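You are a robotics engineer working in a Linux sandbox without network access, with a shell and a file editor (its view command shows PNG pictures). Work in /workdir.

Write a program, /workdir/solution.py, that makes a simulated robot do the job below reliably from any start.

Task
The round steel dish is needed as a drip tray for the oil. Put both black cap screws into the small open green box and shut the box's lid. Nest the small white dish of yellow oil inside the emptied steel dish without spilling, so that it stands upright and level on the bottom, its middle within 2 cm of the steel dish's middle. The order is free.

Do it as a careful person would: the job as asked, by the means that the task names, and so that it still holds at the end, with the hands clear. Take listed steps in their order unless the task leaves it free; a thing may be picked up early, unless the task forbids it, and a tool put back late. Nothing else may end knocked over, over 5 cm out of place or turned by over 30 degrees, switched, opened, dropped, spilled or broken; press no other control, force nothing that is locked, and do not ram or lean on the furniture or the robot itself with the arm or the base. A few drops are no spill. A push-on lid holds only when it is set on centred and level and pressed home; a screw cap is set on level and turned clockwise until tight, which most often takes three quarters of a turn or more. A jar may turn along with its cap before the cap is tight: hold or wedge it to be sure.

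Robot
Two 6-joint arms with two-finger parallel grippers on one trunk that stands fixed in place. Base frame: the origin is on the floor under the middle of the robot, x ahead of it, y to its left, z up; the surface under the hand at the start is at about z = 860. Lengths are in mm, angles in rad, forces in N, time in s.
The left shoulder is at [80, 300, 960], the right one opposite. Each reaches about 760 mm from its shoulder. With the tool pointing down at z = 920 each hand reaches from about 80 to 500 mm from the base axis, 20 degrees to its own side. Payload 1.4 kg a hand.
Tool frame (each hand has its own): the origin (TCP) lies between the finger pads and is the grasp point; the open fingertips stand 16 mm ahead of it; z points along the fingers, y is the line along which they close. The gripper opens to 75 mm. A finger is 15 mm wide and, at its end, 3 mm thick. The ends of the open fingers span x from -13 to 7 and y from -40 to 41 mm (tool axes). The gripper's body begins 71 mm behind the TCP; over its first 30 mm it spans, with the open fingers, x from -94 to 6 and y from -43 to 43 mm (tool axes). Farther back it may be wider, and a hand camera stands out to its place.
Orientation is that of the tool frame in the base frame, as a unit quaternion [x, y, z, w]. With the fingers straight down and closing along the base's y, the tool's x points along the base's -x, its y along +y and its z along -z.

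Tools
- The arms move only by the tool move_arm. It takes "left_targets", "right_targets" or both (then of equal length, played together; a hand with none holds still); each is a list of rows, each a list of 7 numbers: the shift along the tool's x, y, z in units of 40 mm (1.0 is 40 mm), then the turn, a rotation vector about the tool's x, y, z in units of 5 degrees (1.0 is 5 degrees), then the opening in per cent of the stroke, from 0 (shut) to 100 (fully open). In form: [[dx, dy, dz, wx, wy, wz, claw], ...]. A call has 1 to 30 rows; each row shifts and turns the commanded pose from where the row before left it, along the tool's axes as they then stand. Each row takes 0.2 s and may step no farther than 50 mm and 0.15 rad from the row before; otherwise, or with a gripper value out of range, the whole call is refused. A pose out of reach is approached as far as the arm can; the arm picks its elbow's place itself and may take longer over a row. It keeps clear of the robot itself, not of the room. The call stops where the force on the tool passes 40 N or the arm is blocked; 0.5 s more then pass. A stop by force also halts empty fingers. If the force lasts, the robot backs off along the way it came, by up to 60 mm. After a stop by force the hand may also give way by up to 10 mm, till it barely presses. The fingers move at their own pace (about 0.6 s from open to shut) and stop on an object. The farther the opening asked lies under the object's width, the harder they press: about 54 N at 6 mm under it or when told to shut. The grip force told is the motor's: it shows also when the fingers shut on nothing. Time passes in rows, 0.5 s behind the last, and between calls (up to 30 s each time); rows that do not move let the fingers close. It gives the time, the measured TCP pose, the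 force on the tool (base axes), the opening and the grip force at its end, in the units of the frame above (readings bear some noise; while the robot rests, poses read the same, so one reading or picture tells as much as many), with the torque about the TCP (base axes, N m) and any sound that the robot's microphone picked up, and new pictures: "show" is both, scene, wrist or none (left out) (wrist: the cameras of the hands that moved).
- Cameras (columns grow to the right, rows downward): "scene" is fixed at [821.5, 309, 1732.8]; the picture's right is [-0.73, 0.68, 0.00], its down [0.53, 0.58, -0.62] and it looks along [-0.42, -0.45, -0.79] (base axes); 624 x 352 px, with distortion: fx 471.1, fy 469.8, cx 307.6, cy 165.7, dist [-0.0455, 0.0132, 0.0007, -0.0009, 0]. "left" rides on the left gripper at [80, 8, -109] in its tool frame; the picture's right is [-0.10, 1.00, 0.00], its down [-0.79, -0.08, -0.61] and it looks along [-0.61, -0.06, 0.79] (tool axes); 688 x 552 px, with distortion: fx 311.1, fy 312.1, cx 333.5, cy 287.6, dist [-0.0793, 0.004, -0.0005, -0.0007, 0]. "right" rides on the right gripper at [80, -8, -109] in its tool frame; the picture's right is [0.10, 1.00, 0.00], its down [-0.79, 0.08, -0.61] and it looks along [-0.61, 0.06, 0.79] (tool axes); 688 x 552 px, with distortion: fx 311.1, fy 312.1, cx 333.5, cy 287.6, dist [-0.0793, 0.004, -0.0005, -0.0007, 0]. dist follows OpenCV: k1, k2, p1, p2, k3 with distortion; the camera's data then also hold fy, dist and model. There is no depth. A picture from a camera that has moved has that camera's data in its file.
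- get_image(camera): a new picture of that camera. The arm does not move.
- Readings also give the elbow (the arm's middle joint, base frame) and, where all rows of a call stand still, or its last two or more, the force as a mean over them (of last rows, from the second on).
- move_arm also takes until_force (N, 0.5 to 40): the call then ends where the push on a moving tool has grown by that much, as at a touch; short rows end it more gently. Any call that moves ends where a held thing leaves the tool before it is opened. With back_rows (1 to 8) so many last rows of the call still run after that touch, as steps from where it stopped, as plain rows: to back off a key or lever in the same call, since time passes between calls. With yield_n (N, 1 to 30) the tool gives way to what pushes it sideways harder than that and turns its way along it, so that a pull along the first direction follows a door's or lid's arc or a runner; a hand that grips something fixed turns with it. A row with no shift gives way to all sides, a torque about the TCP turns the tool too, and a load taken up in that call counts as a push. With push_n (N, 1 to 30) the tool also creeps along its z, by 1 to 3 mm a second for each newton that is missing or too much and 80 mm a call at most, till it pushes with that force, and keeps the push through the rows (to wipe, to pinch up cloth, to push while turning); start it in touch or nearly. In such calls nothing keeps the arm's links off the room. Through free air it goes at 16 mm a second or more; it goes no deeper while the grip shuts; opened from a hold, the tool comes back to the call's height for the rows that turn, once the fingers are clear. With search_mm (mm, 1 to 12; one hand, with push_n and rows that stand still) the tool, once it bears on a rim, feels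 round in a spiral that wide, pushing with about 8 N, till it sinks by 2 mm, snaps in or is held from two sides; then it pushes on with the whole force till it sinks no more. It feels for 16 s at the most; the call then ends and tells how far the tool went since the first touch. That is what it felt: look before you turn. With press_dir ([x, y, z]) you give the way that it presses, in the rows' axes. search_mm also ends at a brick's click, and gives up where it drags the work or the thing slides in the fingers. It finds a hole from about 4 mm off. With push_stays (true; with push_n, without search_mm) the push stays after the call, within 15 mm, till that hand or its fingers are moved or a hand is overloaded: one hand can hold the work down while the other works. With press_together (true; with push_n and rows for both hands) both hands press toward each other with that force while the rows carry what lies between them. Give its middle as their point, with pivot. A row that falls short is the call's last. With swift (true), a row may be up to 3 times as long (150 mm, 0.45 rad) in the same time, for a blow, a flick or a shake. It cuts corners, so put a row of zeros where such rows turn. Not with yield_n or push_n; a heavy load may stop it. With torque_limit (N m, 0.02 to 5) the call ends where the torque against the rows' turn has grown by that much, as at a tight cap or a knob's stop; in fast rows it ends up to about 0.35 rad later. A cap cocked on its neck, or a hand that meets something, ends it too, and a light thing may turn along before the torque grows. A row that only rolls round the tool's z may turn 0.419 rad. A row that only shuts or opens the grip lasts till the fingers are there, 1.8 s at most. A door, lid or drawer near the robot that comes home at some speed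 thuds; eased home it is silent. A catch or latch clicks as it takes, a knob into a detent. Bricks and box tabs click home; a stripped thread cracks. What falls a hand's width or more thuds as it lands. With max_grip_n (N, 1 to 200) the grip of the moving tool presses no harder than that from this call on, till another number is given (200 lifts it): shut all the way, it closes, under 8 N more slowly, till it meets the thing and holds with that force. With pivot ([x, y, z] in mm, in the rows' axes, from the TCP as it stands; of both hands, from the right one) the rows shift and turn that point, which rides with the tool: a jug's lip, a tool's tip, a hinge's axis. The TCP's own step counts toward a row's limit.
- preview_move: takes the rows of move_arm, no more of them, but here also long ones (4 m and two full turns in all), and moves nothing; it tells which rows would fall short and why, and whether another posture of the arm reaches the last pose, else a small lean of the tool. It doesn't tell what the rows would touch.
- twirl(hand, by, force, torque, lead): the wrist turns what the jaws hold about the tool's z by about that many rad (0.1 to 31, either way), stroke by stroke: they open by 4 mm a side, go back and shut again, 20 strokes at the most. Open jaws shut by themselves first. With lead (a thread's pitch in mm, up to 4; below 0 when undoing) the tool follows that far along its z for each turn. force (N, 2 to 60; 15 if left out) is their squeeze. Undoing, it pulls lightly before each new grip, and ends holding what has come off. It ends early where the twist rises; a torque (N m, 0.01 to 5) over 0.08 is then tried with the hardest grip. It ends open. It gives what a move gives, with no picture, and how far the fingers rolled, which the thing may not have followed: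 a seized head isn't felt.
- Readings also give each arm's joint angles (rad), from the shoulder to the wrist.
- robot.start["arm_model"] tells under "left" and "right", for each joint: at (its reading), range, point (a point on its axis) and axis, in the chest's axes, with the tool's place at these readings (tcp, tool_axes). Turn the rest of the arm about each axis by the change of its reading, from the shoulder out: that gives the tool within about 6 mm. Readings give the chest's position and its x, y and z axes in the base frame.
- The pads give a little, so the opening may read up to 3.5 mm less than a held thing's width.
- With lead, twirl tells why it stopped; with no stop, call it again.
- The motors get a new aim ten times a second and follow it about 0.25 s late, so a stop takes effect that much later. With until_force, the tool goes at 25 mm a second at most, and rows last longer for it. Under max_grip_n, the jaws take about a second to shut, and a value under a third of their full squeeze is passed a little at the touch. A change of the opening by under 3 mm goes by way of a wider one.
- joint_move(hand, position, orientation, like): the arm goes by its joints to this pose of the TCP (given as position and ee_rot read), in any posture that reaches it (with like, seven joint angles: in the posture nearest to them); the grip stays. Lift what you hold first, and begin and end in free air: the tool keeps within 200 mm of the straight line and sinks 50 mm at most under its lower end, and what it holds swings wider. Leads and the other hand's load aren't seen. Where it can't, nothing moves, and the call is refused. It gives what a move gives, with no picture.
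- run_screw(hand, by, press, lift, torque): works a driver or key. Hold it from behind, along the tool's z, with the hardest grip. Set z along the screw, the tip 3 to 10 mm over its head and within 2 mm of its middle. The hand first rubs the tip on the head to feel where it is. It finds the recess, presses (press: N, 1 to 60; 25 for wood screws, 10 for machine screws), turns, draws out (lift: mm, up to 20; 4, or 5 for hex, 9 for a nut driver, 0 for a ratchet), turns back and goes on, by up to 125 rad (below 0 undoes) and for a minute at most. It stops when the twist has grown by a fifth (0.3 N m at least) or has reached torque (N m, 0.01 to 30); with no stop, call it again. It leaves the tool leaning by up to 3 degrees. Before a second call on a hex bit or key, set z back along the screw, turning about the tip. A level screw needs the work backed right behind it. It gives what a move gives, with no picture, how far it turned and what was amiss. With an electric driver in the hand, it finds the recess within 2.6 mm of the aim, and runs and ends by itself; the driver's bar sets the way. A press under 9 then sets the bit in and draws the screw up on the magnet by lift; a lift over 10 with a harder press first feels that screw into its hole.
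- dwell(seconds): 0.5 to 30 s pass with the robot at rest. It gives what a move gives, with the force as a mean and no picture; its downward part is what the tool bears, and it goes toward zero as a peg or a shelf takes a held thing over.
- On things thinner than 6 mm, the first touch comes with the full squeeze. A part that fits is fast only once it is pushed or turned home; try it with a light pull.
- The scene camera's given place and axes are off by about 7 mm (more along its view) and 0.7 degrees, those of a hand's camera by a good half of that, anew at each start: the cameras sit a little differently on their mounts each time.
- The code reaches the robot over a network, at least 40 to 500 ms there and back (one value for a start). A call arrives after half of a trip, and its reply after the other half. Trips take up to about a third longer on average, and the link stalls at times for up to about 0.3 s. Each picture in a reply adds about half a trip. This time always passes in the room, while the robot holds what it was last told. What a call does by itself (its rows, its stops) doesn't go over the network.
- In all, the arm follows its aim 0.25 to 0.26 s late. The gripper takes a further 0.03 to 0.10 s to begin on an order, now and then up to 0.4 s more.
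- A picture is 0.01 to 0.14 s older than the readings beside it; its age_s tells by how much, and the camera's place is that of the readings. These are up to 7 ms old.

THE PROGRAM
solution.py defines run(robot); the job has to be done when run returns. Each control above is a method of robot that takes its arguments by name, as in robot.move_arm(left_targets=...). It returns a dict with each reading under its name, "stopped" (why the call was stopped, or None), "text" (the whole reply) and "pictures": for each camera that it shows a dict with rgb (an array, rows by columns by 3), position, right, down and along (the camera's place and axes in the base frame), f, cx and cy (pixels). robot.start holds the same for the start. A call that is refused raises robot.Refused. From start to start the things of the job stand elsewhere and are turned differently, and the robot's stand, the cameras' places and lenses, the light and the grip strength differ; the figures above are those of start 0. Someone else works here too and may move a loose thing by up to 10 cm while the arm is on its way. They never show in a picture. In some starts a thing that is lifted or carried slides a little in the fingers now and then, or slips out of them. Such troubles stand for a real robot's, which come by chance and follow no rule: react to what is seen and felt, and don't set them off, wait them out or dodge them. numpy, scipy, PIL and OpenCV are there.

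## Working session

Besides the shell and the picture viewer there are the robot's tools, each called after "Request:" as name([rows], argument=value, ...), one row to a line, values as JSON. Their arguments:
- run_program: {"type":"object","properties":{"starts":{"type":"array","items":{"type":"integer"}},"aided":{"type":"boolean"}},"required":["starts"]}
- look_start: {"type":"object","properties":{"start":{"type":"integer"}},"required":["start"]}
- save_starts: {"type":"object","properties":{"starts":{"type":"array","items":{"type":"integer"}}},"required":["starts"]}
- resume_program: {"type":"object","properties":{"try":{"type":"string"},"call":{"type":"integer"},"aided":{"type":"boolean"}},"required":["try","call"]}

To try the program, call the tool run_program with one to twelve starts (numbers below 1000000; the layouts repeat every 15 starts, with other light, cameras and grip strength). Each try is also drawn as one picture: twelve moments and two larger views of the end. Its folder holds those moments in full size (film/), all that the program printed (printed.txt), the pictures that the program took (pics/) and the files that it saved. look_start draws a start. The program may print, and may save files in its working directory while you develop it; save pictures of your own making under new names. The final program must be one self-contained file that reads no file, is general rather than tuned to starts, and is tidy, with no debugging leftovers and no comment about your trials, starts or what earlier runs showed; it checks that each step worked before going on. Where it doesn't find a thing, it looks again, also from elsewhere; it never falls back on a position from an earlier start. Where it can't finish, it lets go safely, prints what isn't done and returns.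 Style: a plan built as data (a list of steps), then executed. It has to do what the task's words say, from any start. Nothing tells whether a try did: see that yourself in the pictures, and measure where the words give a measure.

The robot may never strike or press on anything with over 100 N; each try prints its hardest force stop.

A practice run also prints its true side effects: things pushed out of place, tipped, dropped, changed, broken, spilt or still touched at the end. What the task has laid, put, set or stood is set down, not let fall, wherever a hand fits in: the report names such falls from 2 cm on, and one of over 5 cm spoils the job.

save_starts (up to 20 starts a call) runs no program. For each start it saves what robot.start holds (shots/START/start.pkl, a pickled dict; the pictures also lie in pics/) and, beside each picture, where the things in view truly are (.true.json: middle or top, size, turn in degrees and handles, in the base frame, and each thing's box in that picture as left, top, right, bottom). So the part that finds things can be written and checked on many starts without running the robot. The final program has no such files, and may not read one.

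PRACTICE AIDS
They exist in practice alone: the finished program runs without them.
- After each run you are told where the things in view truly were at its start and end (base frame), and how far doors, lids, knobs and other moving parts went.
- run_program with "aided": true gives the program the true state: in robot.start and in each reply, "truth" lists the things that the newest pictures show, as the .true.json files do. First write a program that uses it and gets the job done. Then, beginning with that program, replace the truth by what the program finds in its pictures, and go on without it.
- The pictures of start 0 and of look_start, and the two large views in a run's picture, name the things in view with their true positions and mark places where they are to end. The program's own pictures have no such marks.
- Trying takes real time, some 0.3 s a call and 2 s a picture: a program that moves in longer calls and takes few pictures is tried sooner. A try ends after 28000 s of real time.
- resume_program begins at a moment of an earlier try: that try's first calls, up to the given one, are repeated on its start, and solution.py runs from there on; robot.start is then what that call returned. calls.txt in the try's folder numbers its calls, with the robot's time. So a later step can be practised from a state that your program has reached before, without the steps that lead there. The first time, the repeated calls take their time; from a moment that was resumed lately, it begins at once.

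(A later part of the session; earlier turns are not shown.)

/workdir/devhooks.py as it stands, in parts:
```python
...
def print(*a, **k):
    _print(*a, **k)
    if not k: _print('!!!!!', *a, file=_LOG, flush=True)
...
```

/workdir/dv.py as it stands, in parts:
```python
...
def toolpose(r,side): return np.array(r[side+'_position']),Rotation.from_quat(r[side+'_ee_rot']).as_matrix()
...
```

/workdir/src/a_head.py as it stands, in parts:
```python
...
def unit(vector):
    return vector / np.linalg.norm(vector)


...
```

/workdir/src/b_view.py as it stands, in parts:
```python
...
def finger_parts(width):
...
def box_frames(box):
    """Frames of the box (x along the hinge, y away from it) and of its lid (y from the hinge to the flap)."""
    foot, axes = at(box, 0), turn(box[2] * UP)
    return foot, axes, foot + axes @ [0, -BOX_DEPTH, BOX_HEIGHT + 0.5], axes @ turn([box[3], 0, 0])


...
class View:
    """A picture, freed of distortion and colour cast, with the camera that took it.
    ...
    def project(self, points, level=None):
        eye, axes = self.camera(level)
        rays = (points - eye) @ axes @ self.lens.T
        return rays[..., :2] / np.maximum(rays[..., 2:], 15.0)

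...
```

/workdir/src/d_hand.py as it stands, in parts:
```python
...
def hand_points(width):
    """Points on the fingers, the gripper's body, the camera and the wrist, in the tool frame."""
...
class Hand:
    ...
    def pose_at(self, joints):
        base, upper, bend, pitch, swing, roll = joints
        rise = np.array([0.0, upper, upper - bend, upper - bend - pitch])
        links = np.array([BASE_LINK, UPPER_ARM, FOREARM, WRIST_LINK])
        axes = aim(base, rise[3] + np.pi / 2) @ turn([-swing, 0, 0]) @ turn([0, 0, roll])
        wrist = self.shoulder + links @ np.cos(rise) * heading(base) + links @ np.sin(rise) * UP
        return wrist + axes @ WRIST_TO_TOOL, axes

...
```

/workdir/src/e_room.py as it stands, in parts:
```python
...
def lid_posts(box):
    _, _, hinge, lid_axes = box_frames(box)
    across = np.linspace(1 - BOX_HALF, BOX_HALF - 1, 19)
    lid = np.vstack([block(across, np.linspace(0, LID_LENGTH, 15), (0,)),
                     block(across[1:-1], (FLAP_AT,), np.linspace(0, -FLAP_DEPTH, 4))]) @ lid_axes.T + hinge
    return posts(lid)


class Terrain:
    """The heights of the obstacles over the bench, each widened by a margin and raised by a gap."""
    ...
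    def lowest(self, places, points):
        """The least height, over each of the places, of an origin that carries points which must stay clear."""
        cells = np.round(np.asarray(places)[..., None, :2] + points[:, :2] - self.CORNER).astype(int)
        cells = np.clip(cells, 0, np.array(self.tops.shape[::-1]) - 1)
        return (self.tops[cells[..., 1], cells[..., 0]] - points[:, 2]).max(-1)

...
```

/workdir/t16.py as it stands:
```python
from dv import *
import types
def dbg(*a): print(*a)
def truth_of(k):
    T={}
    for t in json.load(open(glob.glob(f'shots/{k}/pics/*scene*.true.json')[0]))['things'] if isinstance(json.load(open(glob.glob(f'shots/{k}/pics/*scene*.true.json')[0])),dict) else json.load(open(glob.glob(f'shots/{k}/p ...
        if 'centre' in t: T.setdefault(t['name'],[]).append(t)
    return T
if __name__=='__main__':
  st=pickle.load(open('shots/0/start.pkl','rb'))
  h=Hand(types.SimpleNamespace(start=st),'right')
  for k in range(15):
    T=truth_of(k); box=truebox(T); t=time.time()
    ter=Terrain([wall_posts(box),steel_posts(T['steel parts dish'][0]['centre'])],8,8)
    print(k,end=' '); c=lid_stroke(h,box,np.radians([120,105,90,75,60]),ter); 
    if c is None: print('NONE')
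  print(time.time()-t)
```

Request:
run_program(starts=[110,112,116,118,119,109,114,111,117,107], aided=true)

```text
start 110: the program ran to its end; ended at 176 s after 87 calls; force stops 0; side effects: none; picture: runs/022_start110/film.png
truly, at the start (base frame, mm): cap screw middle [580.0, -25.0, 890.0], turned -90.0 degrees; cap screw box top [542.0, -290.0, 862.0], turned -167.0 degrees; cap screw middle [580.0, -75.0, 890.0], turned -90.0 degrees; cap screw box lid middle [532.0, -248.0, 941.0], turned to 120.0 degrees (shut 0.0, open 150.0); dish of linseed oil middle [625.0, 128.0, 875.0], turned 30.0 degrees; parts dish top [580.0, -50.0, 874.0], turned -90.0 degrees; cap screw box middle [542.0, -290.0, 887.0], turned -167.0 degrees; steel parts dish middle [580.0, -50.0, 881.0], turned -90.0 degrees; lock washer box lid middle [753.0, 199.0, 903.0], turned to -0.0 degrees (shut 0.0, open 150.0); lock washer box middle [755.0, 199.0, 881.0], turned -100.0 degrees; wood moisture meter middle [775.0, -400.0, 872.0], turned -90.0 degrees; taper plug box middle [793.0, 94.0, 887.0], turned -91.0 degrees; taper plug box lid middle [795.0, 94.0, 914.0], turned to -0.0 degrees (shut 0.0, open 150.0)
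truly, at the end (base frame, mm): cap screw box top [542.0, -290.0, 862.0], turned -167.0 degrees; cap screw box lid middle [543.0, -293.0, 915.0], turned to -0.0 degrees (shut 0.0, open 150.0); dish of linseed oil middle [582.0, -52.0, 889.0], turned 31.0 degrees; parts dish top [580.0, -50.0, 874.0], turned -90.0 degrees; cap screw box middle [542.0, -290.0, 887.0], turned -167.0 degrees; steel parts dish middle [580.0, -50.0, 881.0], turned -90.0 degrees; lock washer box lid middle [753.0, 199.0, 903.0], turned to -0.0 degrees (shut 0.0, open 150.0); button middle [756.0, -400.0, 884.0], slid to -0.0 (shut 0.0, open 2.0); lock washer box middle [755.0, 199.0, 881.0], turned -100.0 degrees; wood moisture meter middle [775.0, -400.0, 872.0], turned -90.0 degrees
truly, parts that move: cap screw box lid turns from 0 (shut) to 150 (open) degrees: 120 at the start, -0 to 122 on the way, -0 at the end; lock washer box lid turns from 0 (shut) to 150 (open) degrees: -0 at the start, -0 to -0 on the way, -0 at the end; taper plug box lid turns from 0 (shut) to 150 (open) degrees: -0 at the start, -0 to -0 on the way, -0 at the end; clamp arm turns from 0 (shut) to 90 (open) degrees: -0 at the start, -0 to -0 on the way, -0 at the end; clamp lever turns from 0 (shut) to 40 (open) degrees: -0 at the start, -0 to -0 on the way, -0 at the end; button slides from 0 (shut) to 2 (open) mm: -0 at the start, -0 to -0 on the way, -0 at the end; parts scale tare button slides from 0 (shut) to 2 (open) mm: -0 at the start, -0 to -0 on the way, -0 at the end
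The job is done.

start 112: the program ran to its end; ended at 183 s after 97 calls; force stops 0; side effects: none; picture: runs/022_start112/film.png
truly, at the start (base frame, mm): cap screw middle [530.0, -75.0, 890.0], turned -90.0 degrees; cap screw box top [509.0, -405.0, 862.0], turned 148.0 degrees; cap screw middle [530.0, -125.0, 890.0], turned -90.0 degrees; cap screw box lid middle [532.0, -368.0, 941.0], turned to 120.0 degrees (shut 0.0, open 150.0); dish of linseed oil middle [560.0, 122.0, 875.0], turned -106.0 degrees; parts dish top [530.0, -100.0, 874.0], turned -90.0 degrees; cap screw box middle [509.0, -405.0, 887.0], turned 148.0 degrees; steel parts dish middle [530.0, -100.0, 881.0], turned -90.0 degrees; lock washer box lid middle [703.0, 149.0, 903.0], turned to -0.0 degrees (shut 0.0, open 150.0); button middle [706.0, -450.0, 884.0], slid to -0.0 (shut 0.0, open 2.0); lock washer box middle [705.0, 149.0, 881.0], turned -100.0 degrees; wood moisture meter middle [725.0, -450.0, 872.0], turned -90.0 degrees; screw bag middle [851.0, 267.0, 871.0], turned -90.0 degrees; taper plug box middle [743.0, 44.0, 887.0], turned -91.0 degrees; taper plug box lid middle [745.0, 44.0, 914.0], turned to -0.0 degrees (shut 0.0, open 150.0)
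truly, at the end (base frame, mm): cap screw box top [509.0, -405.0, 862.0], turned 148.0 degrees; cap screw box lid middle [508.0, -407.0, 915.0], turned to -0.0 degrees (shut 0.0, open 150.0); dish of linseed oil middle [534.0, -102.0, 889.0], turned -104.0 degrees; parts dish top [530.0, -100.0, 874.0], turned -90.0 degrees; cap screw box middle [509.0, -405.0, 887.0], turned 148.0 degrees; steel parts dish middle [530.0, -100.0, 881.0], turned -90.0 degrees; lock washer box lid middle [703.0, 149.0, 903.0], turned to -0.0 degrees (shut 0.0, open 150.0); button middle [706.0, -450.0, 884.0], slid to -0.0 (shut 0.0, open 2.0); lock washer box middle [705.0, 149.0, 881.0], turned -100.0 degrees; wood moisture meter middle [725.0, -450.0, 872.0], turned -90.0 degrees
truly, parts that move: cap screw box lid turns from 0 (shut) to 150 (open) degrees: 120 at the start, -0 to 141.8 on the way, -0 at the end; lock washer box lid turns from 0 (shut) to 150 (open) degrees: -0 at the start, -0 to -0 on the way, -0 at the end; button slides from 0 (shut) to 2 (open) mm: -0 at the start, -0 to -0 on the way, -0 at the end; taper plug box lid turns from 0 (shut) to 150 (open) degrees: -0 at the start, -0 to -0 on the way, -0 at the end; parts scale tare button slides from 0 (shut) to 2 (open) mm: -0 at the start, -0 to -0 on the way, -0 at the end; clamp arm turns from 0 (shut) to 90 (open) degrees: -0 at the start, -0 to -0 on the way, -0 at the end; clamp lever turns from 0 (shut) to 40 (open) degrees: -0 at the start, -0 to -0 on the way, -0 at the end
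The job is done.

start 116: the program ran to its end; ended at 170 s after 83 calls; force stops 0; side effects: none; picture: runs/022_start116/film.png
truly, at the start (base frame, mm): cap screw middle [480.0, -25.0, 890.0], turned -90.0 degrees; cap screw box top [558.0, -242.0, 862.0], turned -163.0 degrees; cap screw middle [480.0, -75.0, 890.0], turned -90.0 degrees; cap screw box lid middle [545.0, -201.0, 941.0], turned to 120.0 degrees (shut 0.0, open 150.0); dish of linseed oil middle [543.0, 207.0, 875.0], turned -57.0 degrees; parts dish top [480.0, -50.0, 874.0], turned -90.0 degrees; cap screw box middle [558.0, -242.0, 887.0], turned -163.0 degrees; steel parts dish middle [480.0, -50.0, 881.0], turned -90.0 degrees; lock washer box lid middle [653.0, 199.0, 903.0], turned to -0.0 degrees (shut 0.0, open 150.0); button middle [656.0, -400.0, 884.0], slid to -0.0 (shut 0.0, open 2.0); lock washer box middle [655.0, 199.0, 881.0], turned -100.0 degrees; wood moisture meter middle [675.0, -400.0, 872.0], turned -90.0 degrees; taper plug box middle [693.0, 94.0, 887.0], turned -91.0 degrees; taper plug box lid middle [695.0, 94.0, 914.0], turned to -0.0 degrees (shut 0.0, open 150.0); parts scale tare button middle [639.0, -615.0, 879.0], slid to -0.0 (shut 0.0, open 2.0); parts scale middle [725.0, -560.0, 869.0], turned -90.0 degrees
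truly, at the end (base frame, mm): cap screw box top [554.0, -239.0, 862.0], turned -162.0 degrees; cap screw box lid middle [555.0, -242.0, 915.0], turned to -0.0 degrees (shut 0.0, open 150.0); dish of linseed oil middle [483.0, -48.0, 889.0], turned -54.0 degrees; parts dish top [480.0, -50.0, 874.0], turned -90.0 degrees; cap screw box middle [554.0, -239.0, 887.0], turned -162.0 degrees; steel parts dish middle [480.0, -50.0, 881.0], turned -90.0 degrees; lock washer box lid middle [653.0, 199.0, 903.0], turned to -0.0 degrees (shut 0.0, open 150.0); button middle [656.0, -400.0, 884.0], slid to -0.0 (shut 0.0, open 2.0); lock washer box middle [655.0, 199.0, 881.0], turned -100.0 degrees; wood moisture meter middle [675.0, -400.0, 872.0], turned -90.0 degrees; taper plug box lid middle [695.0, 94.0, 914.0], turned to -0.0 degrees (shut 0.0, open 150.0); taper plug box middle [693.0, 94.0, 887.0], turned -91.0 degrees; screw bag middle [801.0, 317.0, 871.0], turned -90.0 degrees; parts scale tare button middle [639.0, -615.0, 879.0], slid to -0.0 (shut 0.0, open 2.0); rusty cup brush middle [804.0, 198.0, 898.0], turned 160.0 degrees; parts scale middle [725.0, -560.0, 869.0], turned -90.0 degrees
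truly, parts that move: cap screw box lid turns from 0 (shut) to 150 (open) degrees: 120 at the start, -0 to 149.8 on the way, -0 at the end; lock washer box lid turns from 0 (shut) to 150 (open) degrees: -0 at the start, -0 to -0 on the way, -0 at the end; button slides from 0 (shut) to 2 (open) mm: -0 at the start, -0 to -0 on the way, -0 at the end; taper plug box lid turns from 0 (shut) to 150 (open) degrees: -0 at the start, -0 to -0 on the way, -0 at the end; parts scale tare button slides from 0 (shut) to 2 (open) mm: -0 at the start, -0 to -0 on the way, -0 at the end; clamp arm turns from 0 (shut) to 90 (open) degrees: -0 at the start, -0 to -0 on the way, -0 at the end; clamp lever turns from 0 (shut) to 40 (open) degrees: -0 at the start, -0 to -0 on the way, -0 at the end
The job is done.

start 118: the program ran to its end; ended at 173 s after 97 calls; force stops 0; side effects: none; picture: runs/022_start118/film.png
truly, at the start (base frame, mm): cap screw middle [580.0, -25.0, 890.0], turned -90.0 degrees; cap screw box top [618.0, -303.0, 862.0], turned 167.0 degrees; cap screw middle [580.0, -75.0, 890.0], turned -90.0 degrees; cap screw box lid middle [628.0, -261.0, 941.0], turned to 120.0 degrees (shut 0.0, open 150.0); dish of linseed oil middle [621.0, 248.0, 875.0], turned 50.0 degrees; parts dish top [580.0, -50.0, 874.0], turned -90.0 degrees; cap screw box middle [618.0, -303.0, 887.0], turned 167.0 degrees; steel parts dish middle [580.0, -50.0, 881.0], turned -90.0 degrees; lock washer box lid middle [753.0, 199.0, 903.0], turned to -0.0 degrees (shut 0.0, open 150.0); lock washer box middle [755.0, 199.0, 881.0], turned -100.0 degrees; wood moisture meter middle [775.0, -400.0, 872.0], turned -90.0 degrees; taper plug box middle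 [793.0, 94.0, 887.0], turned -91.0 degrees
truly, at the end (base frame, mm): cap screw box top [619.0, -304.0, 862.0], turned 168.0 degrees; cap screw box lid middle [619.0, -306.0, 915.0], turned to -0.0 degrees (shut 0.0, open 150.0); dish of linseed oil middle [580.0, -55.0, 889.0], turned 49.0 degrees; parts dish top [580.0, -50.0, 874.0], turned -90.0 degrees; cap screw box middle [619.0, -304.0, 887.0], turned 168.0 degrees; steel parts dish middle [580.0, -50.0, 881.0], turned -90.0 degrees; lock washer box lid middle [753.0, 199.0, 903.0], turned to -0.0 degrees (shut 0.0, open 150.0); button middle [756.0, -400.0, 884.0], slid to -0.0 (shut 0.0, open 2.0); lock washer box middle [755.0, 199.0, 881.0], turned -100.0 degrees; wood moisture meter middle [775.0, -400.0, 872.0], turned -90.0 degrees
truly, parts that move: cap screw box lid turns from 0 (shut) to 150 (open) degrees: 120 at the start, -0 to 120.3 on the way, -0 at the end; lock washer box lid turns from 0 (shut) to 150 (open) degrees: -0 at the start, -0 to -0 on the way, -0 at the end; taper plug box lid turns from 0 (shut) to 150 (open) degrees: -0 at the start, -0 to -0 on the way, -0 at the end; clamp arm turns from 0 (shut) to 90 (open) degrees: -0 at the start, -0 to -0 on the way, -0 at the end; clamp lever turns from 0 (shut) to 40 (open) degrees: -0 at the start, -0 to -0 on the way, -0 at the end; button slides from 0 (shut) to 2 (open) mm: -0 at the start, -0 to -0 on the way, -0 at the end; parts scale tare button slides from 0 (shut) to 2 (open) mm: -0 at the start, -0 to -0 on the way, -0 at the end
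The job is done.

start 119: the program ran to its end; ended at 154 s after 88 calls; force stops 0; side effects: none; picture: runs/022_start119/film.png
truly, at the start (base frame, mm): cap screw middle [480.0, -25.0, 890.0], turned -90.0 degrees; cap screw box top [578.0, -291.0, 862.0], turned -76.0 degrees; cap screw middle [480.0, -75.0, 890.0], turned -90.0 degrees; cap screw box lid middle [536.0, -302.0, 941.0], turned to 120.0 degrees (shut 0.0, open 150.0); dish of linseed oil middle [492.0, 157.0, 875.0], turned 116.0 degrees; parts dish top [480.0, -50.0, 874.0], turned -90.0 degrees; cap screw box middle [578.0, -291.0, 887.0], turned -76.0 degrees; steel parts dish middle [480.0, -50.0, 881.0], turned -90.0 degrees; lock washer box lid middle [653.0, 199.0, 903.0], turned to -0.0 degrees (shut 0.0, open 150.0); lock washer box middle [655.0, 199.0, 881.0], turned -100.0 degrees; button middle [656.0, -400.0, 884.0], slid to -0.0 (shut 0.0, open 2.0); wood moisture meter middle [675.0, -400.0, 872.0], turned -90.0 degrees; taper plug box middle [693.0, 94.0, 887.0], turned -91.0 degrees; taper plug box lid middle [695.0, 94.0, 914.0], turned to -0.0 degrees (shut 0.0, open 150.0); screw bag middle [801.0, 317.0, 871.0], turned -90.0 degrees; parts scale tare button middle [639.0, -615.0, 879.0], slid to -0.0 (shut 0.0, open 2.0)
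truly, at the end (base frame, mm): cap screw box top [579.0, -291.0, 862.0], turned -76.0 degrees; cap screw box lid middle [581.0, -290.0, 915.0], turned to -0.0 degrees (shut 0.0, open 150.0); dish of linseed oil middle [480.0, -48.0, 889.0], turned 115.0 degrees; parts dish top [480.0, -50.0, 874.0], turned -90.0 degrees; cap screw box middle [579.0, -291.0, 887.0], turned -76.0 degrees; steel parts dish middle [480.0, -50.0, 881.0], turned -90.0 degrees; lock washer box lid middle [653.0, 199.0, 903.0], turned to -0.0 degrees (shut 0.0, open 150.0); button middle [656.0, -400.0, 884.0], slid to -0.0 (shut 0.0, open 2.0); lock washer box middle [655.0, 199.0, 881.0], turned -100.0 degrees; wood moisture meter middle [675.0, -400.0, 872.0], turned -90.0 degrees; taper plug box lid middle [695.0, 94.0, 914.0], turned to -0.0 degrees (shut 0.0, open 150.0); taper plug box middle [693.0, 94.0, 887.0], turned -91.0 degrees; screw bag middle [801.0, 317.0, 871.0], turned -90.0 degrees; parts scale tare button middle [639.0, -615.0, 879.0], slid to -0.0 (shut 0.0, open 2.0); rusty cup brush middle [804.0, 198.0, 898.0], turned 160.0 degrees
truly, parts that move: cap screw box lid turns from 0 (shut) to 150 (open) degrees: 120 at the start, -0 to 120 on the way, -0 at the end; lock washer box lid turns from 0 (shut) to 150 (open) degrees: -0 at the start, -0 to -0 on the way, -0 at the end; button slides from 0 (shut) to 2 (open) mm: -0 at the start, -0 to -0 on the way, -0 at the end; taper plug box lid turns from 0 (shut) to 150 (open) degrees: -0 at the start, -0 to -0 on the way, -0 at the end; parts scale tare button slides from 0 (shut) to 2 (open) mm: -0 at the start, -0 to -0 on the way, -0 at the end; clamp arm turns from 0 (shut) to 90 (open) degrees: -0 at the start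, -0 to -0 on the way, -0 at the end; clamp lever turns from 0 (shut) to 40 (open) degrees: -0 at the start, -0 to -0 on the way, -0 at the end
The job is done.

start 109: the program ran to its end; ended at 190 s after 90 calls; force stops 0; side effects: none; picture: runs/022_start109/film.png
truly, at the start (base frame, mm): cap screw middle [580.0, 25.0, 890.0], turned -90.0 degrees; cap screw middle [580.0, -25.0, 890.0], turned -90.0 degrees; cap screw box lid middle [724.0, -176.0, 941.0], turned to 120.0 degrees (shut 0.0, open 150.0); dish of linseed oil middle [485.0, 163.0, 875.0], turned 97.0 degrees; parts dish top [580.0, 0.0, 874.0], turned -90.0 degrees; cap screw box middle [684.0, -193.0, 887.0], turned 113.0 degrees; steel parts dish middle [580.0, 0.0, 881.0], turned -90.0 degrees; lock washer box lid middle [753.0, 249.0, 903.0], turned to -0.0 degrees (shut 0.0, open 150.0); button middle [756.0, -350.0, 884.0], slid to -0.0 (shut 0.0, open 2.0); lock washer box middle [755.0, 249.0, 881.0], turned -100.0 degrees; wood moisture meter middle [775.0, -350.0, 872.0], turned -90.0 degrees; taper plug box middle [793.0, 144.0, 887.0], turned -91.0 degrees; taper plug box lid middle [795.0, 144.0, 914.0], turned to -0.0 degrees (shut 0.0, open 150.0); parts scale tare button middle [739.0, -565.0, 879.0], slid to -0.0 (shut 0.0, open 2.0)
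truly, at the end (base frame, mm): cap screw box top [683.0, -194.0, 862.0], turned 113.0 degrees; cap screw box lid middle [681.0, -194.0, 915.0], turned to -0.0 degrees (shut 0.0, open 150.0); dish of linseed oil middle [586.0, -1.0, 889.0], turned 97.0 degrees; parts dish top [580.0, 0.0, 874.0], turned -90.0 degrees; cap screw box middle [683.0, -194.0, 887.0], turned 113.0 degrees; steel parts dish middle [580.0, 0.0, 881.0], turned -90.0 degrees; lock washer box lid middle [753.0, 249.0, 903.0], turned to -0.0 degrees (shut 0.0, open 150.0); lock washer box middle [755.0, 249.0, 881.0], turned -100.0 degrees; button middle [756.0, -350.0, 884.0], slid to -0.0 (shut 0.0, open 2.0); wood moisture meter middle [775.0, -350.0, 872.0], turned -90.0 degrees; taper plug box lid middle [795.0, 144.0, 914.0], turned to -0.0 degrees (shut 0.0, open 150.0); taper plug box middle [793.0, 144.0, 887.0], turned -91.0 degrees
truly, parts that move: cap screw box lid turns from 0 (shut) to 150 (open) degrees: 120 at the start, -0 to 120 on the way, -0 at the end; lock washer box lid turns from 0 (shut) to 150 (open) degrees: -0 at the start, -0 to -0 on the way, -0 at the end; button slides from 0 (shut) to 2 (open) mm: -0 at the start, -0 to -0 on the way, -0 at the end; taper plug box lid turns from 0 (shut) to 150 (open) degrees: -0 at the start, -0 to -0 on the way, -0 at the end; parts scale tare button slides from 0 (shut) to 2 (open) mm: -0 at the start, -0 to -0 on the way, -0 at the end; clamp arm turns from 0 (shut) to 90 (open) degrees: -0 at the start, -0 to -0 on the way, -0 at the end; clamp lever turns from 0 (shut) to 40 (open) degrees: -0 at the start, -0 to -0 on the way, -0 at the end
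The job is done.

start 114: the program ran to its end; ended at 185 s after 100 calls; force stops 0; side effects: none; picture: runs/022_start114/film.png
truly, at the start (base frame, mm): cap screw middle [580.0, -75.0, 890.0], turned -90.0 degrees; cap screw box top [713.0, -343.0, 862.0], turned -89.0 degrees; cap screw middle [580.0, -125.0, 890.0], turned -90.0 degrees; cap screw box lid middle [670.0, -343.0, 941.0], turned to 120.0 degrees (shut 0.0, open 150.0); dish of linseed oil middle [610.0, 62.0, 875.0], turned 6.0 degrees; parts dish top [580.0, -100.0, 874.0], turned -90.0 degrees; steel parts dish middle [580.0, -100.0, 881.0], turned -90.0 degrees; cap screw box middle [713.0, -343.0, 887.0], turned -89.0 degrees; button middle [756.0, -450.0, 884.0], slid to -0.0 (shut 0.0, open 2.0); lock washer box lid middle [753.0, 149.0, 903.0], turned to -0.0 degrees (shut 0.0, open 150.0); lock washer box middle [755.0, 149.0, 881.0], turned -100.0 degrees; wood moisture meter middle [775.0, -450.0, 872.0], turned -90.0 degrees
truly, at the end (base frame, mm): cap screw box top [713.0, -343.0, 862.0], turned -97.0 degrees; cap screw box lid middle [715.0, -344.0, 915.0], turned to -0.0 degrees (shut 0.0, open 150.0); dish of linseed oil middle [578.0, -102.0, 889.0], turned 6.0 degrees; parts dish top [580.0, -100.0, 874.0], turned -90.0 degrees; steel parts dish middle [580.0, -100.0, 881.0], turned -90.0 degrees; cap screw box middle [713.0, -343.0, 887.0], turned -97.0 degrees; lock washer box lid middle [753.0, 149.0, 903.0], turned to -0.0 degrees (shut 0.0, open 150.0); button middle [756.0, -450.0, 884.0], slid to -0.0 (shut 0.0, open 2.0); lock washer box middle [755.0, 149.0, 881.0], turned -100.0 degrees; wood moisture meter middle [775.0,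 -450.0, 872.0], turned -90.0 degrees
truly, parts that move: cap screw box lid turns from 0 (shut) to 150 (open) degrees: 120 at the start, -0 to 145.2 on the way, -0 at the end; button slides from 0 (shut) to 2 (open) mm: -0 at the start, -0 to -0 on the way, -0 at the end; lock washer box lid turns from 0 (shut) to 150 (open) degrees: -0 at the start, -0 to -0 on the way, -0 at the end; taper plug box lid turns from 0 (shut) to 150 (open) degrees: -0 at the start, -0 to -0 on the way, -0 at the end; clamp arm turns from 0 (shut) to 90 (open) degrees: -0 at the start, -0 to -0 on the way, -0 at the end; clamp lever turns from 0 (shut) to 40 (open) degrees: -0 at the start, -0 to -0 on the way, -0 at the end; parts scale tare button slides from 0 (shut) to 2 (open) mm: -0 at the start, -0 to -0 on the way, -0 at the end
stow_screw: the screw came down on the box's rim
The job is done.

start 111: the program ran to its end; ended at 158 s after 97 calls; force stops 0; side effects: none; picture: runs/022_start111/film.png
truly, at the start (base frame, mm): cap screw middle [530.0, -75.0, 890.0], turned -90.0 degrees; cap screw box top [682.0, -243.0, 862.0], turned -179.0 degrees; cap screw middle [530.0, -125.0, 890.0], turned -90.0 degrees; cap screw box lid middle [681.0, -200.0, 941.0], turned to 120.0 degrees (shut 0.0, open 150.0); dish of linseed oil middle [511.0, 176.0, 875.0], turned 117.0 degrees; parts dish top [530.0, -100.0, 874.0], turned -90.0 degrees; steel parts dish middle [530.0, -100.0, 881.0], turned -90.0 degrees; cap screw box middle [682.0, -243.0, 887.0], turned -179.0 degrees; lock washer box lid middle [703.0, 149.0, 903.0], turned to -0.0 degrees (shut 0.0, open 150.0); lock washer box middle [705.0, 149.0, 881.0], turned -100.0 degrees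; wood moisture meter middle [725.0, -450.0, 872.0], turned -90.0 degrees; screw bag middle [851.0, 267.0, 871.0], turned -90.0 degrees; taper plug box middle [743.0, 44.0, 887.0], turned -91.0 degrees; taper plug box lid middle [745.0, 44.0, 914.0], turned to -0.0 degrees (shut 0.0, open 150.0)
truly, at the end (base frame, mm): cap screw box top [679.0, -241.0, 862.0], turned -178.0 degrees; cap screw box lid middle [679.0, -244.0, 915.0], turned to -0.0 degrees (shut 0.0, open 150.0); dish of linseed oil middle [532.0, -101.0, 889.0], turned 116.0 degrees; parts dish top [530.0, -100.0, 874.0], turned -90.0 degrees; steel parts dish middle [530.0, -100.0, 881.0], turned -90.0 degrees; cap screw box middle [679.0, -241.0, 887.0], turned -178.0 degrees; lock washer box lid middle [703.0, 149.0, 903.0], turned to -0.0 degrees (shut 0.0, open 150.0); button middle [706.0, -450.0, 884.0], slid to -0.0 (shut 0.0, open 2.0); lock washer box middle [705.0, 149.0, 881.0], turned -100.0 degrees; wood moisture meter middle [725.0, -450.0, 872.0], turned -90.0 degrees
truly, parts that move: cap screw box lid turns from 0 (shut) to 150 (open) degrees: 120 at the start, -0 to 120.1 on the way, -0 at the end; lock washer box lid turns from 0 (shut) to 150 (open) degrees: -0 at the start, -0 to -0 on the way, -0 at the end; taper plug box lid turns from 0 (shut) to 150 (open) degrees: -0 at the start, -0 to -0 on the way, -0 at the end; clamp arm turns from 0 (shut) to 90 (open) degrees: -0 at the start, -0 to -0 on the way, -0 at the end; clamp lever turns from 0 (shut) to 40 (open) degrees: -0 at the start, -0 to -0 on the way, -0 at the end; button slides from 0 (shut) to 2 (open) mm: -0 at the start, -0 to -0 on the way, -0 at the end
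The job is done.

start 117: the program ran to its end; ended at 177 s after 98 calls; force stops 0; side effects: none; picture: runs/022_start117/film.png
truly, at the start (base frame, mm): cap screw middle [630.0, 75.0, 890.0], turned -90.0 degrees; cap screw box top [504.0, -171.0, 862.0], turned 150.0 degrees; cap screw middle [630.0, 25.0, 890.0], turned -90.0 degrees; cap screw box lid middle [526.0, -134.0, 941.0], turned to 120.0 degrees (shut 0.0, open 150.0); dish of linseed oil middle [652.0, 258.0, 875.0], turned -41.0 degrees; parts dish top [630.0, 50.0, 874.0], turned -90.0 degrees; cap screw box middle [504.0, -171.0, 887.0], turned 150.0 degrees; steel parts dish middle [630.0, 50.0, 881.0], turned -90.0 degrees; lock washer box lid middle [803.0, 299.0, 903.0], turned to -0.0 degrees (shut 0.0, open 150.0); lock washer box middle [805.0, 299.0, 881.0], turned -100.0 degrees; button middle [806.0, -300.0, 884.0], slid to -0.0 (shut 0.0, open 2.0); wood moisture meter middle [825.0, -300.0, 872.0], turned -90.0 degrees; parts scale tare button middle [789.0, -515.0, 879.0], slid to -0.0 (shut 0.0, open 2.0)
truly, at the end (base frame, mm): cap screw box top [506.0, -171.0, 862.0], turned 146.0 degrees; cap screw box lid middle [505.0, -173.0, 915.0], turned to -0.0 degrees (shut 0.0, open 150.0); dish of linseed oil middle [631.0, 48.0, 889.0], turned -46.0 degrees; parts dish top [630.0, 50.0, 874.0], turned -90.0 degrees; cap screw box middle [506.0, -171.0, 887.0], turned 146.0 degrees; steel parts dish middle [630.0, 50.0, 881.0], turned -90.0 degrees; lock washer box lid middle [803.0, 299.0, 903.0], turned to -0.0 degrees (shut 0.0, open 150.0); lock washer box middle [805.0, 299.0, 881.0], turned -100.0 degrees
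truly, parts that move: cap screw box lid turns from 0 (shut) to 150 (open) degrees: 120 at the start, -0 to 124.6 on the way, -0 at the end; lock washer box lid turns from 0 (shut) to 150 (open) degrees: -0 at the start, -0 to -0 on the way, -0 at the end; button slides from 0 (shut) to 2 (open) mm: -0 at the start, -0 to -0 on the way, -0 at the end; parts scale tare button slides from 0 (shut) to 2 (open) mm: -0 at the start, -0 to -0 on the way, -0 at the end; taper plug box lid turns from 0 (shut) to 150 (open) degrees: -0 at the start, -0 to -0 on the way, -0 at the end; clamp arm turns from 0 (shut) to 90 (open) degrees: -0 at the start, -0 to -0 on the way, -0 at the end; clamp lever turns from 0 (shut) to 40 (open) degrees: -0 at the start, -0 to -0 on the way, -0 at the end
stow_screw: the fingers find no room at the screw
The job is done.

start 107: the program ran to its end; ended at 172 s after 94 calls; force stops 0; side effects: none; picture: runs/022_start107/film.png
truly, at the start (base frame, mm): cap screw middle [580.0, -25.0, 890.0], turned -90.0 degrees; cap screw box top [624.0, -350.0, 862.0], turned 46.0 degrees; cap screw middle [580.0, -75.0, 890.0], turned -90.0 degrees; cap screw box lid middle [655.0, -380.0, 941.0], turned to 120.0 degrees (shut 0.0, open 150.0); dish of linseed oil middle [541.0, 118.0, 875.0], turned -74.0 degrees; parts dish top [580.0, -50.0, 874.0], turned -90.0 degrees; cap screw box middle [624.0, -350.0, 887.0], turned 46.0 degrees; steel parts dish middle [580.0, -50.0, 881.0], turned -90.0 degrees; lock washer box lid middle [753.0, 199.0, 903.0], turned to -0.0 degrees (shut 0.0, open 150.0); lock washer box middle [755.0, 199.0, 881.0], turned -100.0 degrees; button middle [756.0, -400.0, 884.0], slid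 to -0.0 (shut 0.0, open 2.0); wood moisture meter middle [775.0, -400.0, 872.0], turned -90.0 degrees; taper plug box middle [793.0, 94.0, 887.0], turned -91.0 degrees; taper plug box lid middle [795.0, 94.0, 914.0], turned to -0.0 degrees (shut 0.0, open 150.0)
truly, at the end (base frame, mm): cap screw box top [629.0, -350.0, 862.0], turned 43.0 degrees; cap screw box lid middle [627.0, -348.0, 915.0], turned to -0.0 degrees (shut 0.0, open 150.0); dish of linseed oil middle [579.0, -52.0, 889.0], turned -76.0 degrees; parts dish top [580.0, -50.0, 874.0], turned -90.0 degrees; cap screw box middle [629.0, -350.0, 887.0], turned 43.0 degrees; steel parts dish middle [580.0, -50.0, 881.0], turned -90.0 degrees; lock washer box lid middle [753.0, 199.0, 903.0], turned to -0.0 degrees (shut 0.0, open 150.0); button middle [756.0, -400.0, 884.0], slid to -0.0 (shut 0.0, open 2.0); lock washer box middle [755.0, 199.0, 881.0], turned -100.0 degrees; wood moisture meter middle [775.0, -400.0, 872.0], turned -90.0 degrees
truly, parts that move: cap screw box lid turns from 0 (shut) to 150 (open) degrees: 120 at the start, -0 to 120 on the way, -0 at the end; lock washer box lid turns from 0 (shut) to 150 (open) degrees: -0 at the start, -0 to -0 on the way, -0 at the end; button slides from 0 (shut) to 2 (open) mm: -0 at the start, -0 to -0 on the way, -0 at the end; taper plug box lid turns from 0 (shut) to 150 (open) degrees: -0 at the start, -0 to -0 on the way, -0 at the end; clamp arm turns from 0 (shut) to 90 (open) degrees: -0 at the start, -0 to -0 on the way, -0 at the end; clamp lever turns from 0 (shut) to 40 (open) degrees: -0 at the start, -0 to -0 on the way, -0 at the end; parts scale tare button slides from 0 (shut) to 2 (open) mm: -0 at the start, -0 to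 -0 on the way, -0 at the end
The job is done.
```

```bash
cd /workdir && python dg.py '022*'; for d in runs/022*; do echo -n "$(basename $d): "; grep "TRUE cap screw \[" $d/dbg.txt | awk '{print $4,$5,$6}' | tr -d '[],' | awk '$3<885{a[++n]=$0} END{print a[n-1]" ; "a[n]}'; done
```

```text
022_start107 |G37 w11.0 |S37f15 fall18/t17 |G43 w11.0 |S40f6 fall13/t19 |L72 lid43 |L43 [box seat_screw d6 y-3 t0] lid-0 click |P43 w3.0 b1/1 b8/0 b13/1 b13/1 b62/1 b67/2 b66/1 b21/1 b15/2 b14/0
022_start109 |G34 w11.2 |S46f11 fall17/t21 |G40 w11.2 |S49f16 fall21/t9 |L77 lid43 |L52 lid-0 click |P43 w4.3 b4/1 b9/1 b15/3 b12/1 b63/2 b68/2 b34/3 b15/3 b14/0
022_start110 |G32 w11.0 |S23f4 fall10/t16 |G37 [screw 558,-45,890 t0] |G32 w11.2 |S14f3 fall10/t17 |L34 lid44 |L20 lid-0 click |P43 w3.2 b1/3 b6/2 b10/2 b12/2 b63/2 b67/2 b28/2 b15/2 b14/0
022_start111 |G23 w10.9 |S49f17 fall15/t26 |G26 w11.2 |S49f24 [inbox z871 t100] fall30/t23 |L60 [inbox z871 t100] lid40 |L46 lid-0 click |P38 w2.7 b2/2 b11/1 b8/4 b56/4 b61/3 b65/5 b65/5 b56/3 b58/2 b19/2 b15/2 b14/0
022_start112 v0_steelNONE v0_steelNONE |G20 w11.0 |S11f1 lid136 [inbox z882 t11] lid142 fall10/t11 |G26 [screw 504,-118,890 t0] |G17 w11.0 |S11f4 fall9/t9 |L52 lid41 |L17 lid-0 click |P38 w3.9 b1/2 b7/2 b11/3 b10/3 b60/3 b65/4 b67/4 b22/3 b16/4 b14/0
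022_start114 |G29 w11.0 |S57f43 [box seat_screw d3 y-6 t5] lid131 fall45/t32 [inbox z881 t29] |G32 w11.0 |S52f35 <<stow_screw: the screw came down on the box's rim>> |S57f33 [inbox z881 t29] lid138 [inbox z881 t28] lid145 fall30/t23 [inbox z876 t92] |L57 [inbox z876 t91] lid41 |L52 [inbox z876 t91] lid-0 click |P48 w6.8 b2/5 b7/5 b14/5 b18/5 b62/5 b64/5 b71/4 b71/5 b26/5 b16/5 b14/0
022_start116 |G17 w11.2 |S11f1 [inbox z883 t15] lid150 fall48/t15 |G20 w11.2 |S11f4 fall7/t16 |L49 lid42 |L26 lid-0 click |P20 w3.1 b5/2 b13/2 b12/2 b63/2 b63/2 b22/2 b15/2 b14/0
022_start117 |G52 w11.0 |S29f1 lid125 fall8/t29 |G60 <<stow_screw: the fingers find no room at the screw>> |G60 v10_steelNONE v11_steelNONE w11.0 |S40f4 fall14/t30 |L63 lid46 |L23 lid-0 click |P38 w4.0 b9/2 b10/2 b4/1 b9/2 b64/3 b66/3 b65/3 b20/3 b15/3 b14/0
022_start118 |G34 w10.8 |S34f1 [inbox z880 t16] [inbox z880 t16] fall18/t16 |G43 w11.0 |S37f11 [inbox z878 t3] fall32/t0 [inbox z881 t49] |L60 lid39 |L40 [inbox z881 t49] lid-0 click [inbox z881 t50] |P38 w3.4 b1/2 b6/1 b9/1 b11/2 b59/3 b68/3 b65/1 b20/1 b14/1 b14/0
022_start119 |G17 w11.2 |S32f5 fall16/t19 |G23 w11.2 |S23f9 fall11/t11 |L34 lid39 |L26 lid-0 click |P23 w3.4 b5/1 b11/1 b11/0 b63/0 b61/1 b65/1 b24/1 b14/1 b14/0
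022_start107: 648.0 -348.0 878.0 ; 631.0 -369.0 878.0
022_start109: 684.0 -184.0 878.0 ; 703.0 -202.0 878.0
022_start110: 529.0 -288.0 878.0 ; 553.0 -303.0 878.0
022_start111: 694.0 -235.0 878.0 ; 671.0 -256.0 871.0
022_start112: 518.0 -396.0 878.0 ; 508.0 -420.0 878.0
022_start114: 701.0 -356.0 876.0 ; 726.0 -358.0 878.0
022_start116: 554.0 -224.0 878.0 ; 568.0 -246.0 878.0
022_start117: 507.0 -188.0 878.0 ; 491.0 -170.0 878.0
022_start118: 628.0 -290.0 878.0 ; 633.0 -317.0 881.0
022_start119: 574.0 -296.0 878.0 ; 575.0 -296.0 878.0
```

```bash
cd /workdir && awk '/seat_screw/{n++} n==1' runs/022_start116/dbg.txt | head -24 | cut -c1-130; echo; awk '/seat_screw/{n++} n==1' runs/022_start112/dbg.txt | head -26 | cut -c1-130 | tail -22; grep "TRUE cap screw \[" runs/022_start119/dbg.txt | tail -5
```

```text
===== seat_screw
   TRUE cap screw [509.0, -252.0, 974.0] -111.0 6 
#12 t22.0 r 15r 192.7mm -> [ 508.1 -252.8  991. ] F [11.6  1.7  3.6] w 11.2 
  v3 find_box lv [ 0.6 -0.1] 0.9 n [ 559.9 -241.9] [197.4 119.9] m0.96/268
  screw_seat [ 568.4 -247.5  902.5] tilt 11 q [  8.  42.  41.  83.   8. -98.] open 0.0 fall 1.0
   TRUE cap screw [559.0, -242.0, 954.0] -12.0 15 
#14 t28.4 r 23r 55.7mm -> [ 556.1 -239.4  969.8] F [0.8 0.1 0. ] w 11.2 
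  v4 find_box lv [0.4 0.3] 1.6 n [ 558.4 -239.7] [197.6 118.9] m0.94/234
   TRUE cap screw [560.0, -242.0, 926.0] -12.0 15 
#16 t30.5 r 5r 17.5mm -> [ 556.7 -238.5  942.4] F [8.2 0.6 2.3] w 11.2 
   TRUE cap screw [569.0, -246.0, 883.0] -12.0 15 
   TRUE cap screw box lid [542.0, -190.0, 930.0]   149.6
#17 t33.5 r 12r 44.6mm -> [ 566.8 -245.4  899.3] F [7.9 1.1 1.3] w 11.2 
   TRUE cap screw [571.0, -248.0, 878.0] -13.0 0 
   TRUE cap screw box [557.0, -241.0, 887.0] -164.0 0 
   TRUE cap screw box lid [542.0, -188.0, 930.0]   149.7
#18 t35.4 r 2r 0.0mm -> [ 566.3 -244.8  898.5] F [ 0.2  0.  -0.4] w 19.0 
#19 t38.6 r 13r 61.5mm -> [ 556.2 -238.7  969.4] F [-10.   -2.8  -4.4] w 19.0 
#20 t43.6 r 22r 54.8mm -> [ 514.3 -245.1  994.7] F [5.7 1.6 1.9] w 19.0 
  v5 find_box lv [ 0.7 -0.1] 2.2 n [ 559.3 -240.9] [196.  149.7] m0.91/304
  v5 find_screws NONE
  v5 find_screws NONE
===== find_loose_screw
#22 t47.3 r 12r 187.9mm -> [442.5 -71.5 991.2] F [-4.1 -3.5 -2.9] w 36.0 

  screw_seat [ 512.1 -414.5  899.9] tilt 11 q [-12.  49.  53.  78.   8. -70.] open 0.0 fall 1.0
   TRUE cap screw [508.0, -406.0, 948.0] -51.0 11 
#18 t35.0 r 19r 51.1mm -> [ 508.3 -401.6  960.3] F [-6.9  1.3 -2.4] w 11.0 
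   TRUE cap screw [507.0, -406.0, 948.0] -51.0 11 
  v5 find_box lv [ 1.6 -2. ] 3.2 n [ 510.6 -402.1] [147.9 117.6] m0.96/231
   TRUE cap screw [510.0, -405.0, 926.0] -51.0 11 
#20 t36.8 r 4r 13.9mm -> [ 510.3 -400.5  939.8] F [10.3 -2.2  2.9] w 11.0 
   TRUE cap screw [511.0, -417.0, 888.0] -51.0 11 
   TRUE cap screw box lid [536.0, -363.0, 936.0]   135.6
#21 t39.9 r 12r 54.5mm -> [ 510.8 -414.2  900.2] F [-2.8  1.6  0.8] w 11.0 
   TRUE cap screw [509.0, -417.0, 882.0] -51.0 11 
   TRUE cap screw box lid [537.0, -361.0, 933.0]   141.7
#22 t40.9 r 2r 3.3mm -> [ 509.3 -413.2  894.3] F [-1.7  0.5  0. ] w 11.0 
   TRUE cap screw [509.0, -421.0, 878.0] -52.0 0 
#23 t42.0 r 2r 0.0mm -> [ 509.1 -413.1  894.2] F [-2.3  0.7 -0.2] w 19.1 
   TRUE cap screw [508.0, -420.0, 878.0] -52.0 0 
   TRUE cap screw box lid [537.0, -361.0, 933.0]   141.8
#24 t45.3 r 13r 72.4mm -> [ 506.9 -399.9  964. ] F [-2.3  1.4  0.2] w 19.1 
#25 t49.1 r 16r 54.3mm -> [ 467.1 -392.3  993.7] F [-1.6  0.8 -2.2] w 19.1 
  v6 find_box lv [ 1.4 -2.3] 4.2 n [ 511.4 -405.1] [146.8 142.4] m0.91/285
  v6 find_screws NONE
  v6 find_screws NONE
   TRUE cap screw [571.0, -289.0, 943.0] -96.0 11 
   TRUE cap screw [572.0, -288.0, 917.0] -96.0 11 
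   TRUE cap screw [576.0, -298.0, 889.0] -96.0 11 
   TRUE cap screw [574.0, -296.0, 878.0] -96.0 0 
   TRUE cap screw [575.0, -296.0, 878.0] -96.0 0 
```

```bash
cd /workdir && cat > t23.py <<'EOF'
from t16 import *
st=pickle.load(open('shots/0/start.pkl','rb'))
class R: start=st
hand=Hand(R,'right')
for q,p,box,angs in (([8,42,41,83,8,-98],[566.8,-245.4,901],[558.4,-239.7,197.6],(120,149.6)),([-12,49,53,78,8,-70],[510.8,-414.2,903.4],[510.6,-402.1,147.9],(118,135.6)),([-12,49,53,78,8,-70],[509.3,-413.2,897.5],[510.6,-402.1,147.9],(141.7,))):
    A=hand.pose_at(np.radians(q))[1]
    for a in angs:
        b=np.array([*box[:2],np.radians(box[2]),np.radians(a)])
        _,_,h,L=box_frames(b)
        pts=np.array([[-28,56.3,0],[28,56.3,0],[-25,52.6,-9.6],[25,52.6,-9.6]])@L.T+h
        print(a,((pts-p)@A).round().tolist(), 'need %.1f'%Terrain([lid_posts(b)],3.5,2).lowest(np.array(p),hand_points(19)@A.T))
EOF
python t23.py
```

```text
120 [[-71.0, -30.0, -50.0], [-71.0, 26.0, -59.0], [-61.0, -27.0, -54.0], [-61.0, 22.0, -62.0]] need 900.3
149.6 [[-89.0, -26.0, -28.0], [-89.0, 30.0, -37.0], [-82.0, -24.0, -36.0], [-81.0, 25.0, -44.0]] need 890.2
118 [[-74.0, -27.0, -47.0], [-75.0, 29.0, -51.0], [-64.0, -24.0, -50.0], [-65.0, 26.0, -54.0]] need 895.4
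135.6 [[-86.0, -26.0, -34.0], [-87.0, 30.0, -39.0], [-77.0, -23.0, -40.0], [-78.0, 27.0, -44.0]] need 885.5
141.7 [[-90.0, -28.0, -35.0], [-91.0, 28.0, -39.0], [-82.0, -25.0, -42.0], [-83.0, 25.0, -46.0]] need 879.8
```

```bash
cd /workdir && cat > t24.py <<'EOF'
from t16 import *
ims=[]
for k in range(20):
    st=pickle.load(open(f'shots/{k}/start.pkl','rb')); pic=st['pictures']['scene']; v=View(pic)
    for side in ('left','right'):
        p,A=toolpose(st,side); ray=unit(p-v.eye)@A
        c=v.project((p+A@[-30,0,-45])[None])[0]
        if abs(ray[1])>0.55 and 80<c[0]<620 and 80<c[1]<350:
            s=5; x0,y0=int(c[0]-40),int(c[1]-40)
            im=cv2.resize(np.clip(v.rgb[y0:y0+80,x0:x0+80,::-1],0,1)**.6*255,None,fx=s,fy=s,interpolation=cv2.INTER_CUBIC).clip(0,255).astype(np.uint8).copy()
            for part in finger_parts(75):
                h=cv2.convexHull(((v.project(part@A.T+p)-[x0,y0]+.5)*s).astype(np.int32)); cv2.polylines(im,[h],True,(0,0,255),1)
            ims.append((abs(ray[1]),im,k))
ims.sort(key=lambda t:-t[0]); print([(round(a,2),k) for a,_,k in ims])
cv2.imwrite('pics/a.png',np.vstack([np.hstack([i[1] for i in ims[j:j+3]]) for j in (0,3)]))
EOF
python t24.py
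```

```text
[(0.7, 8), (0.68, 14), (0.67, 19), (0.67, 5), (0.67, 18), (0.66, 12), (0.65, 15), (0.63, 9)]
```

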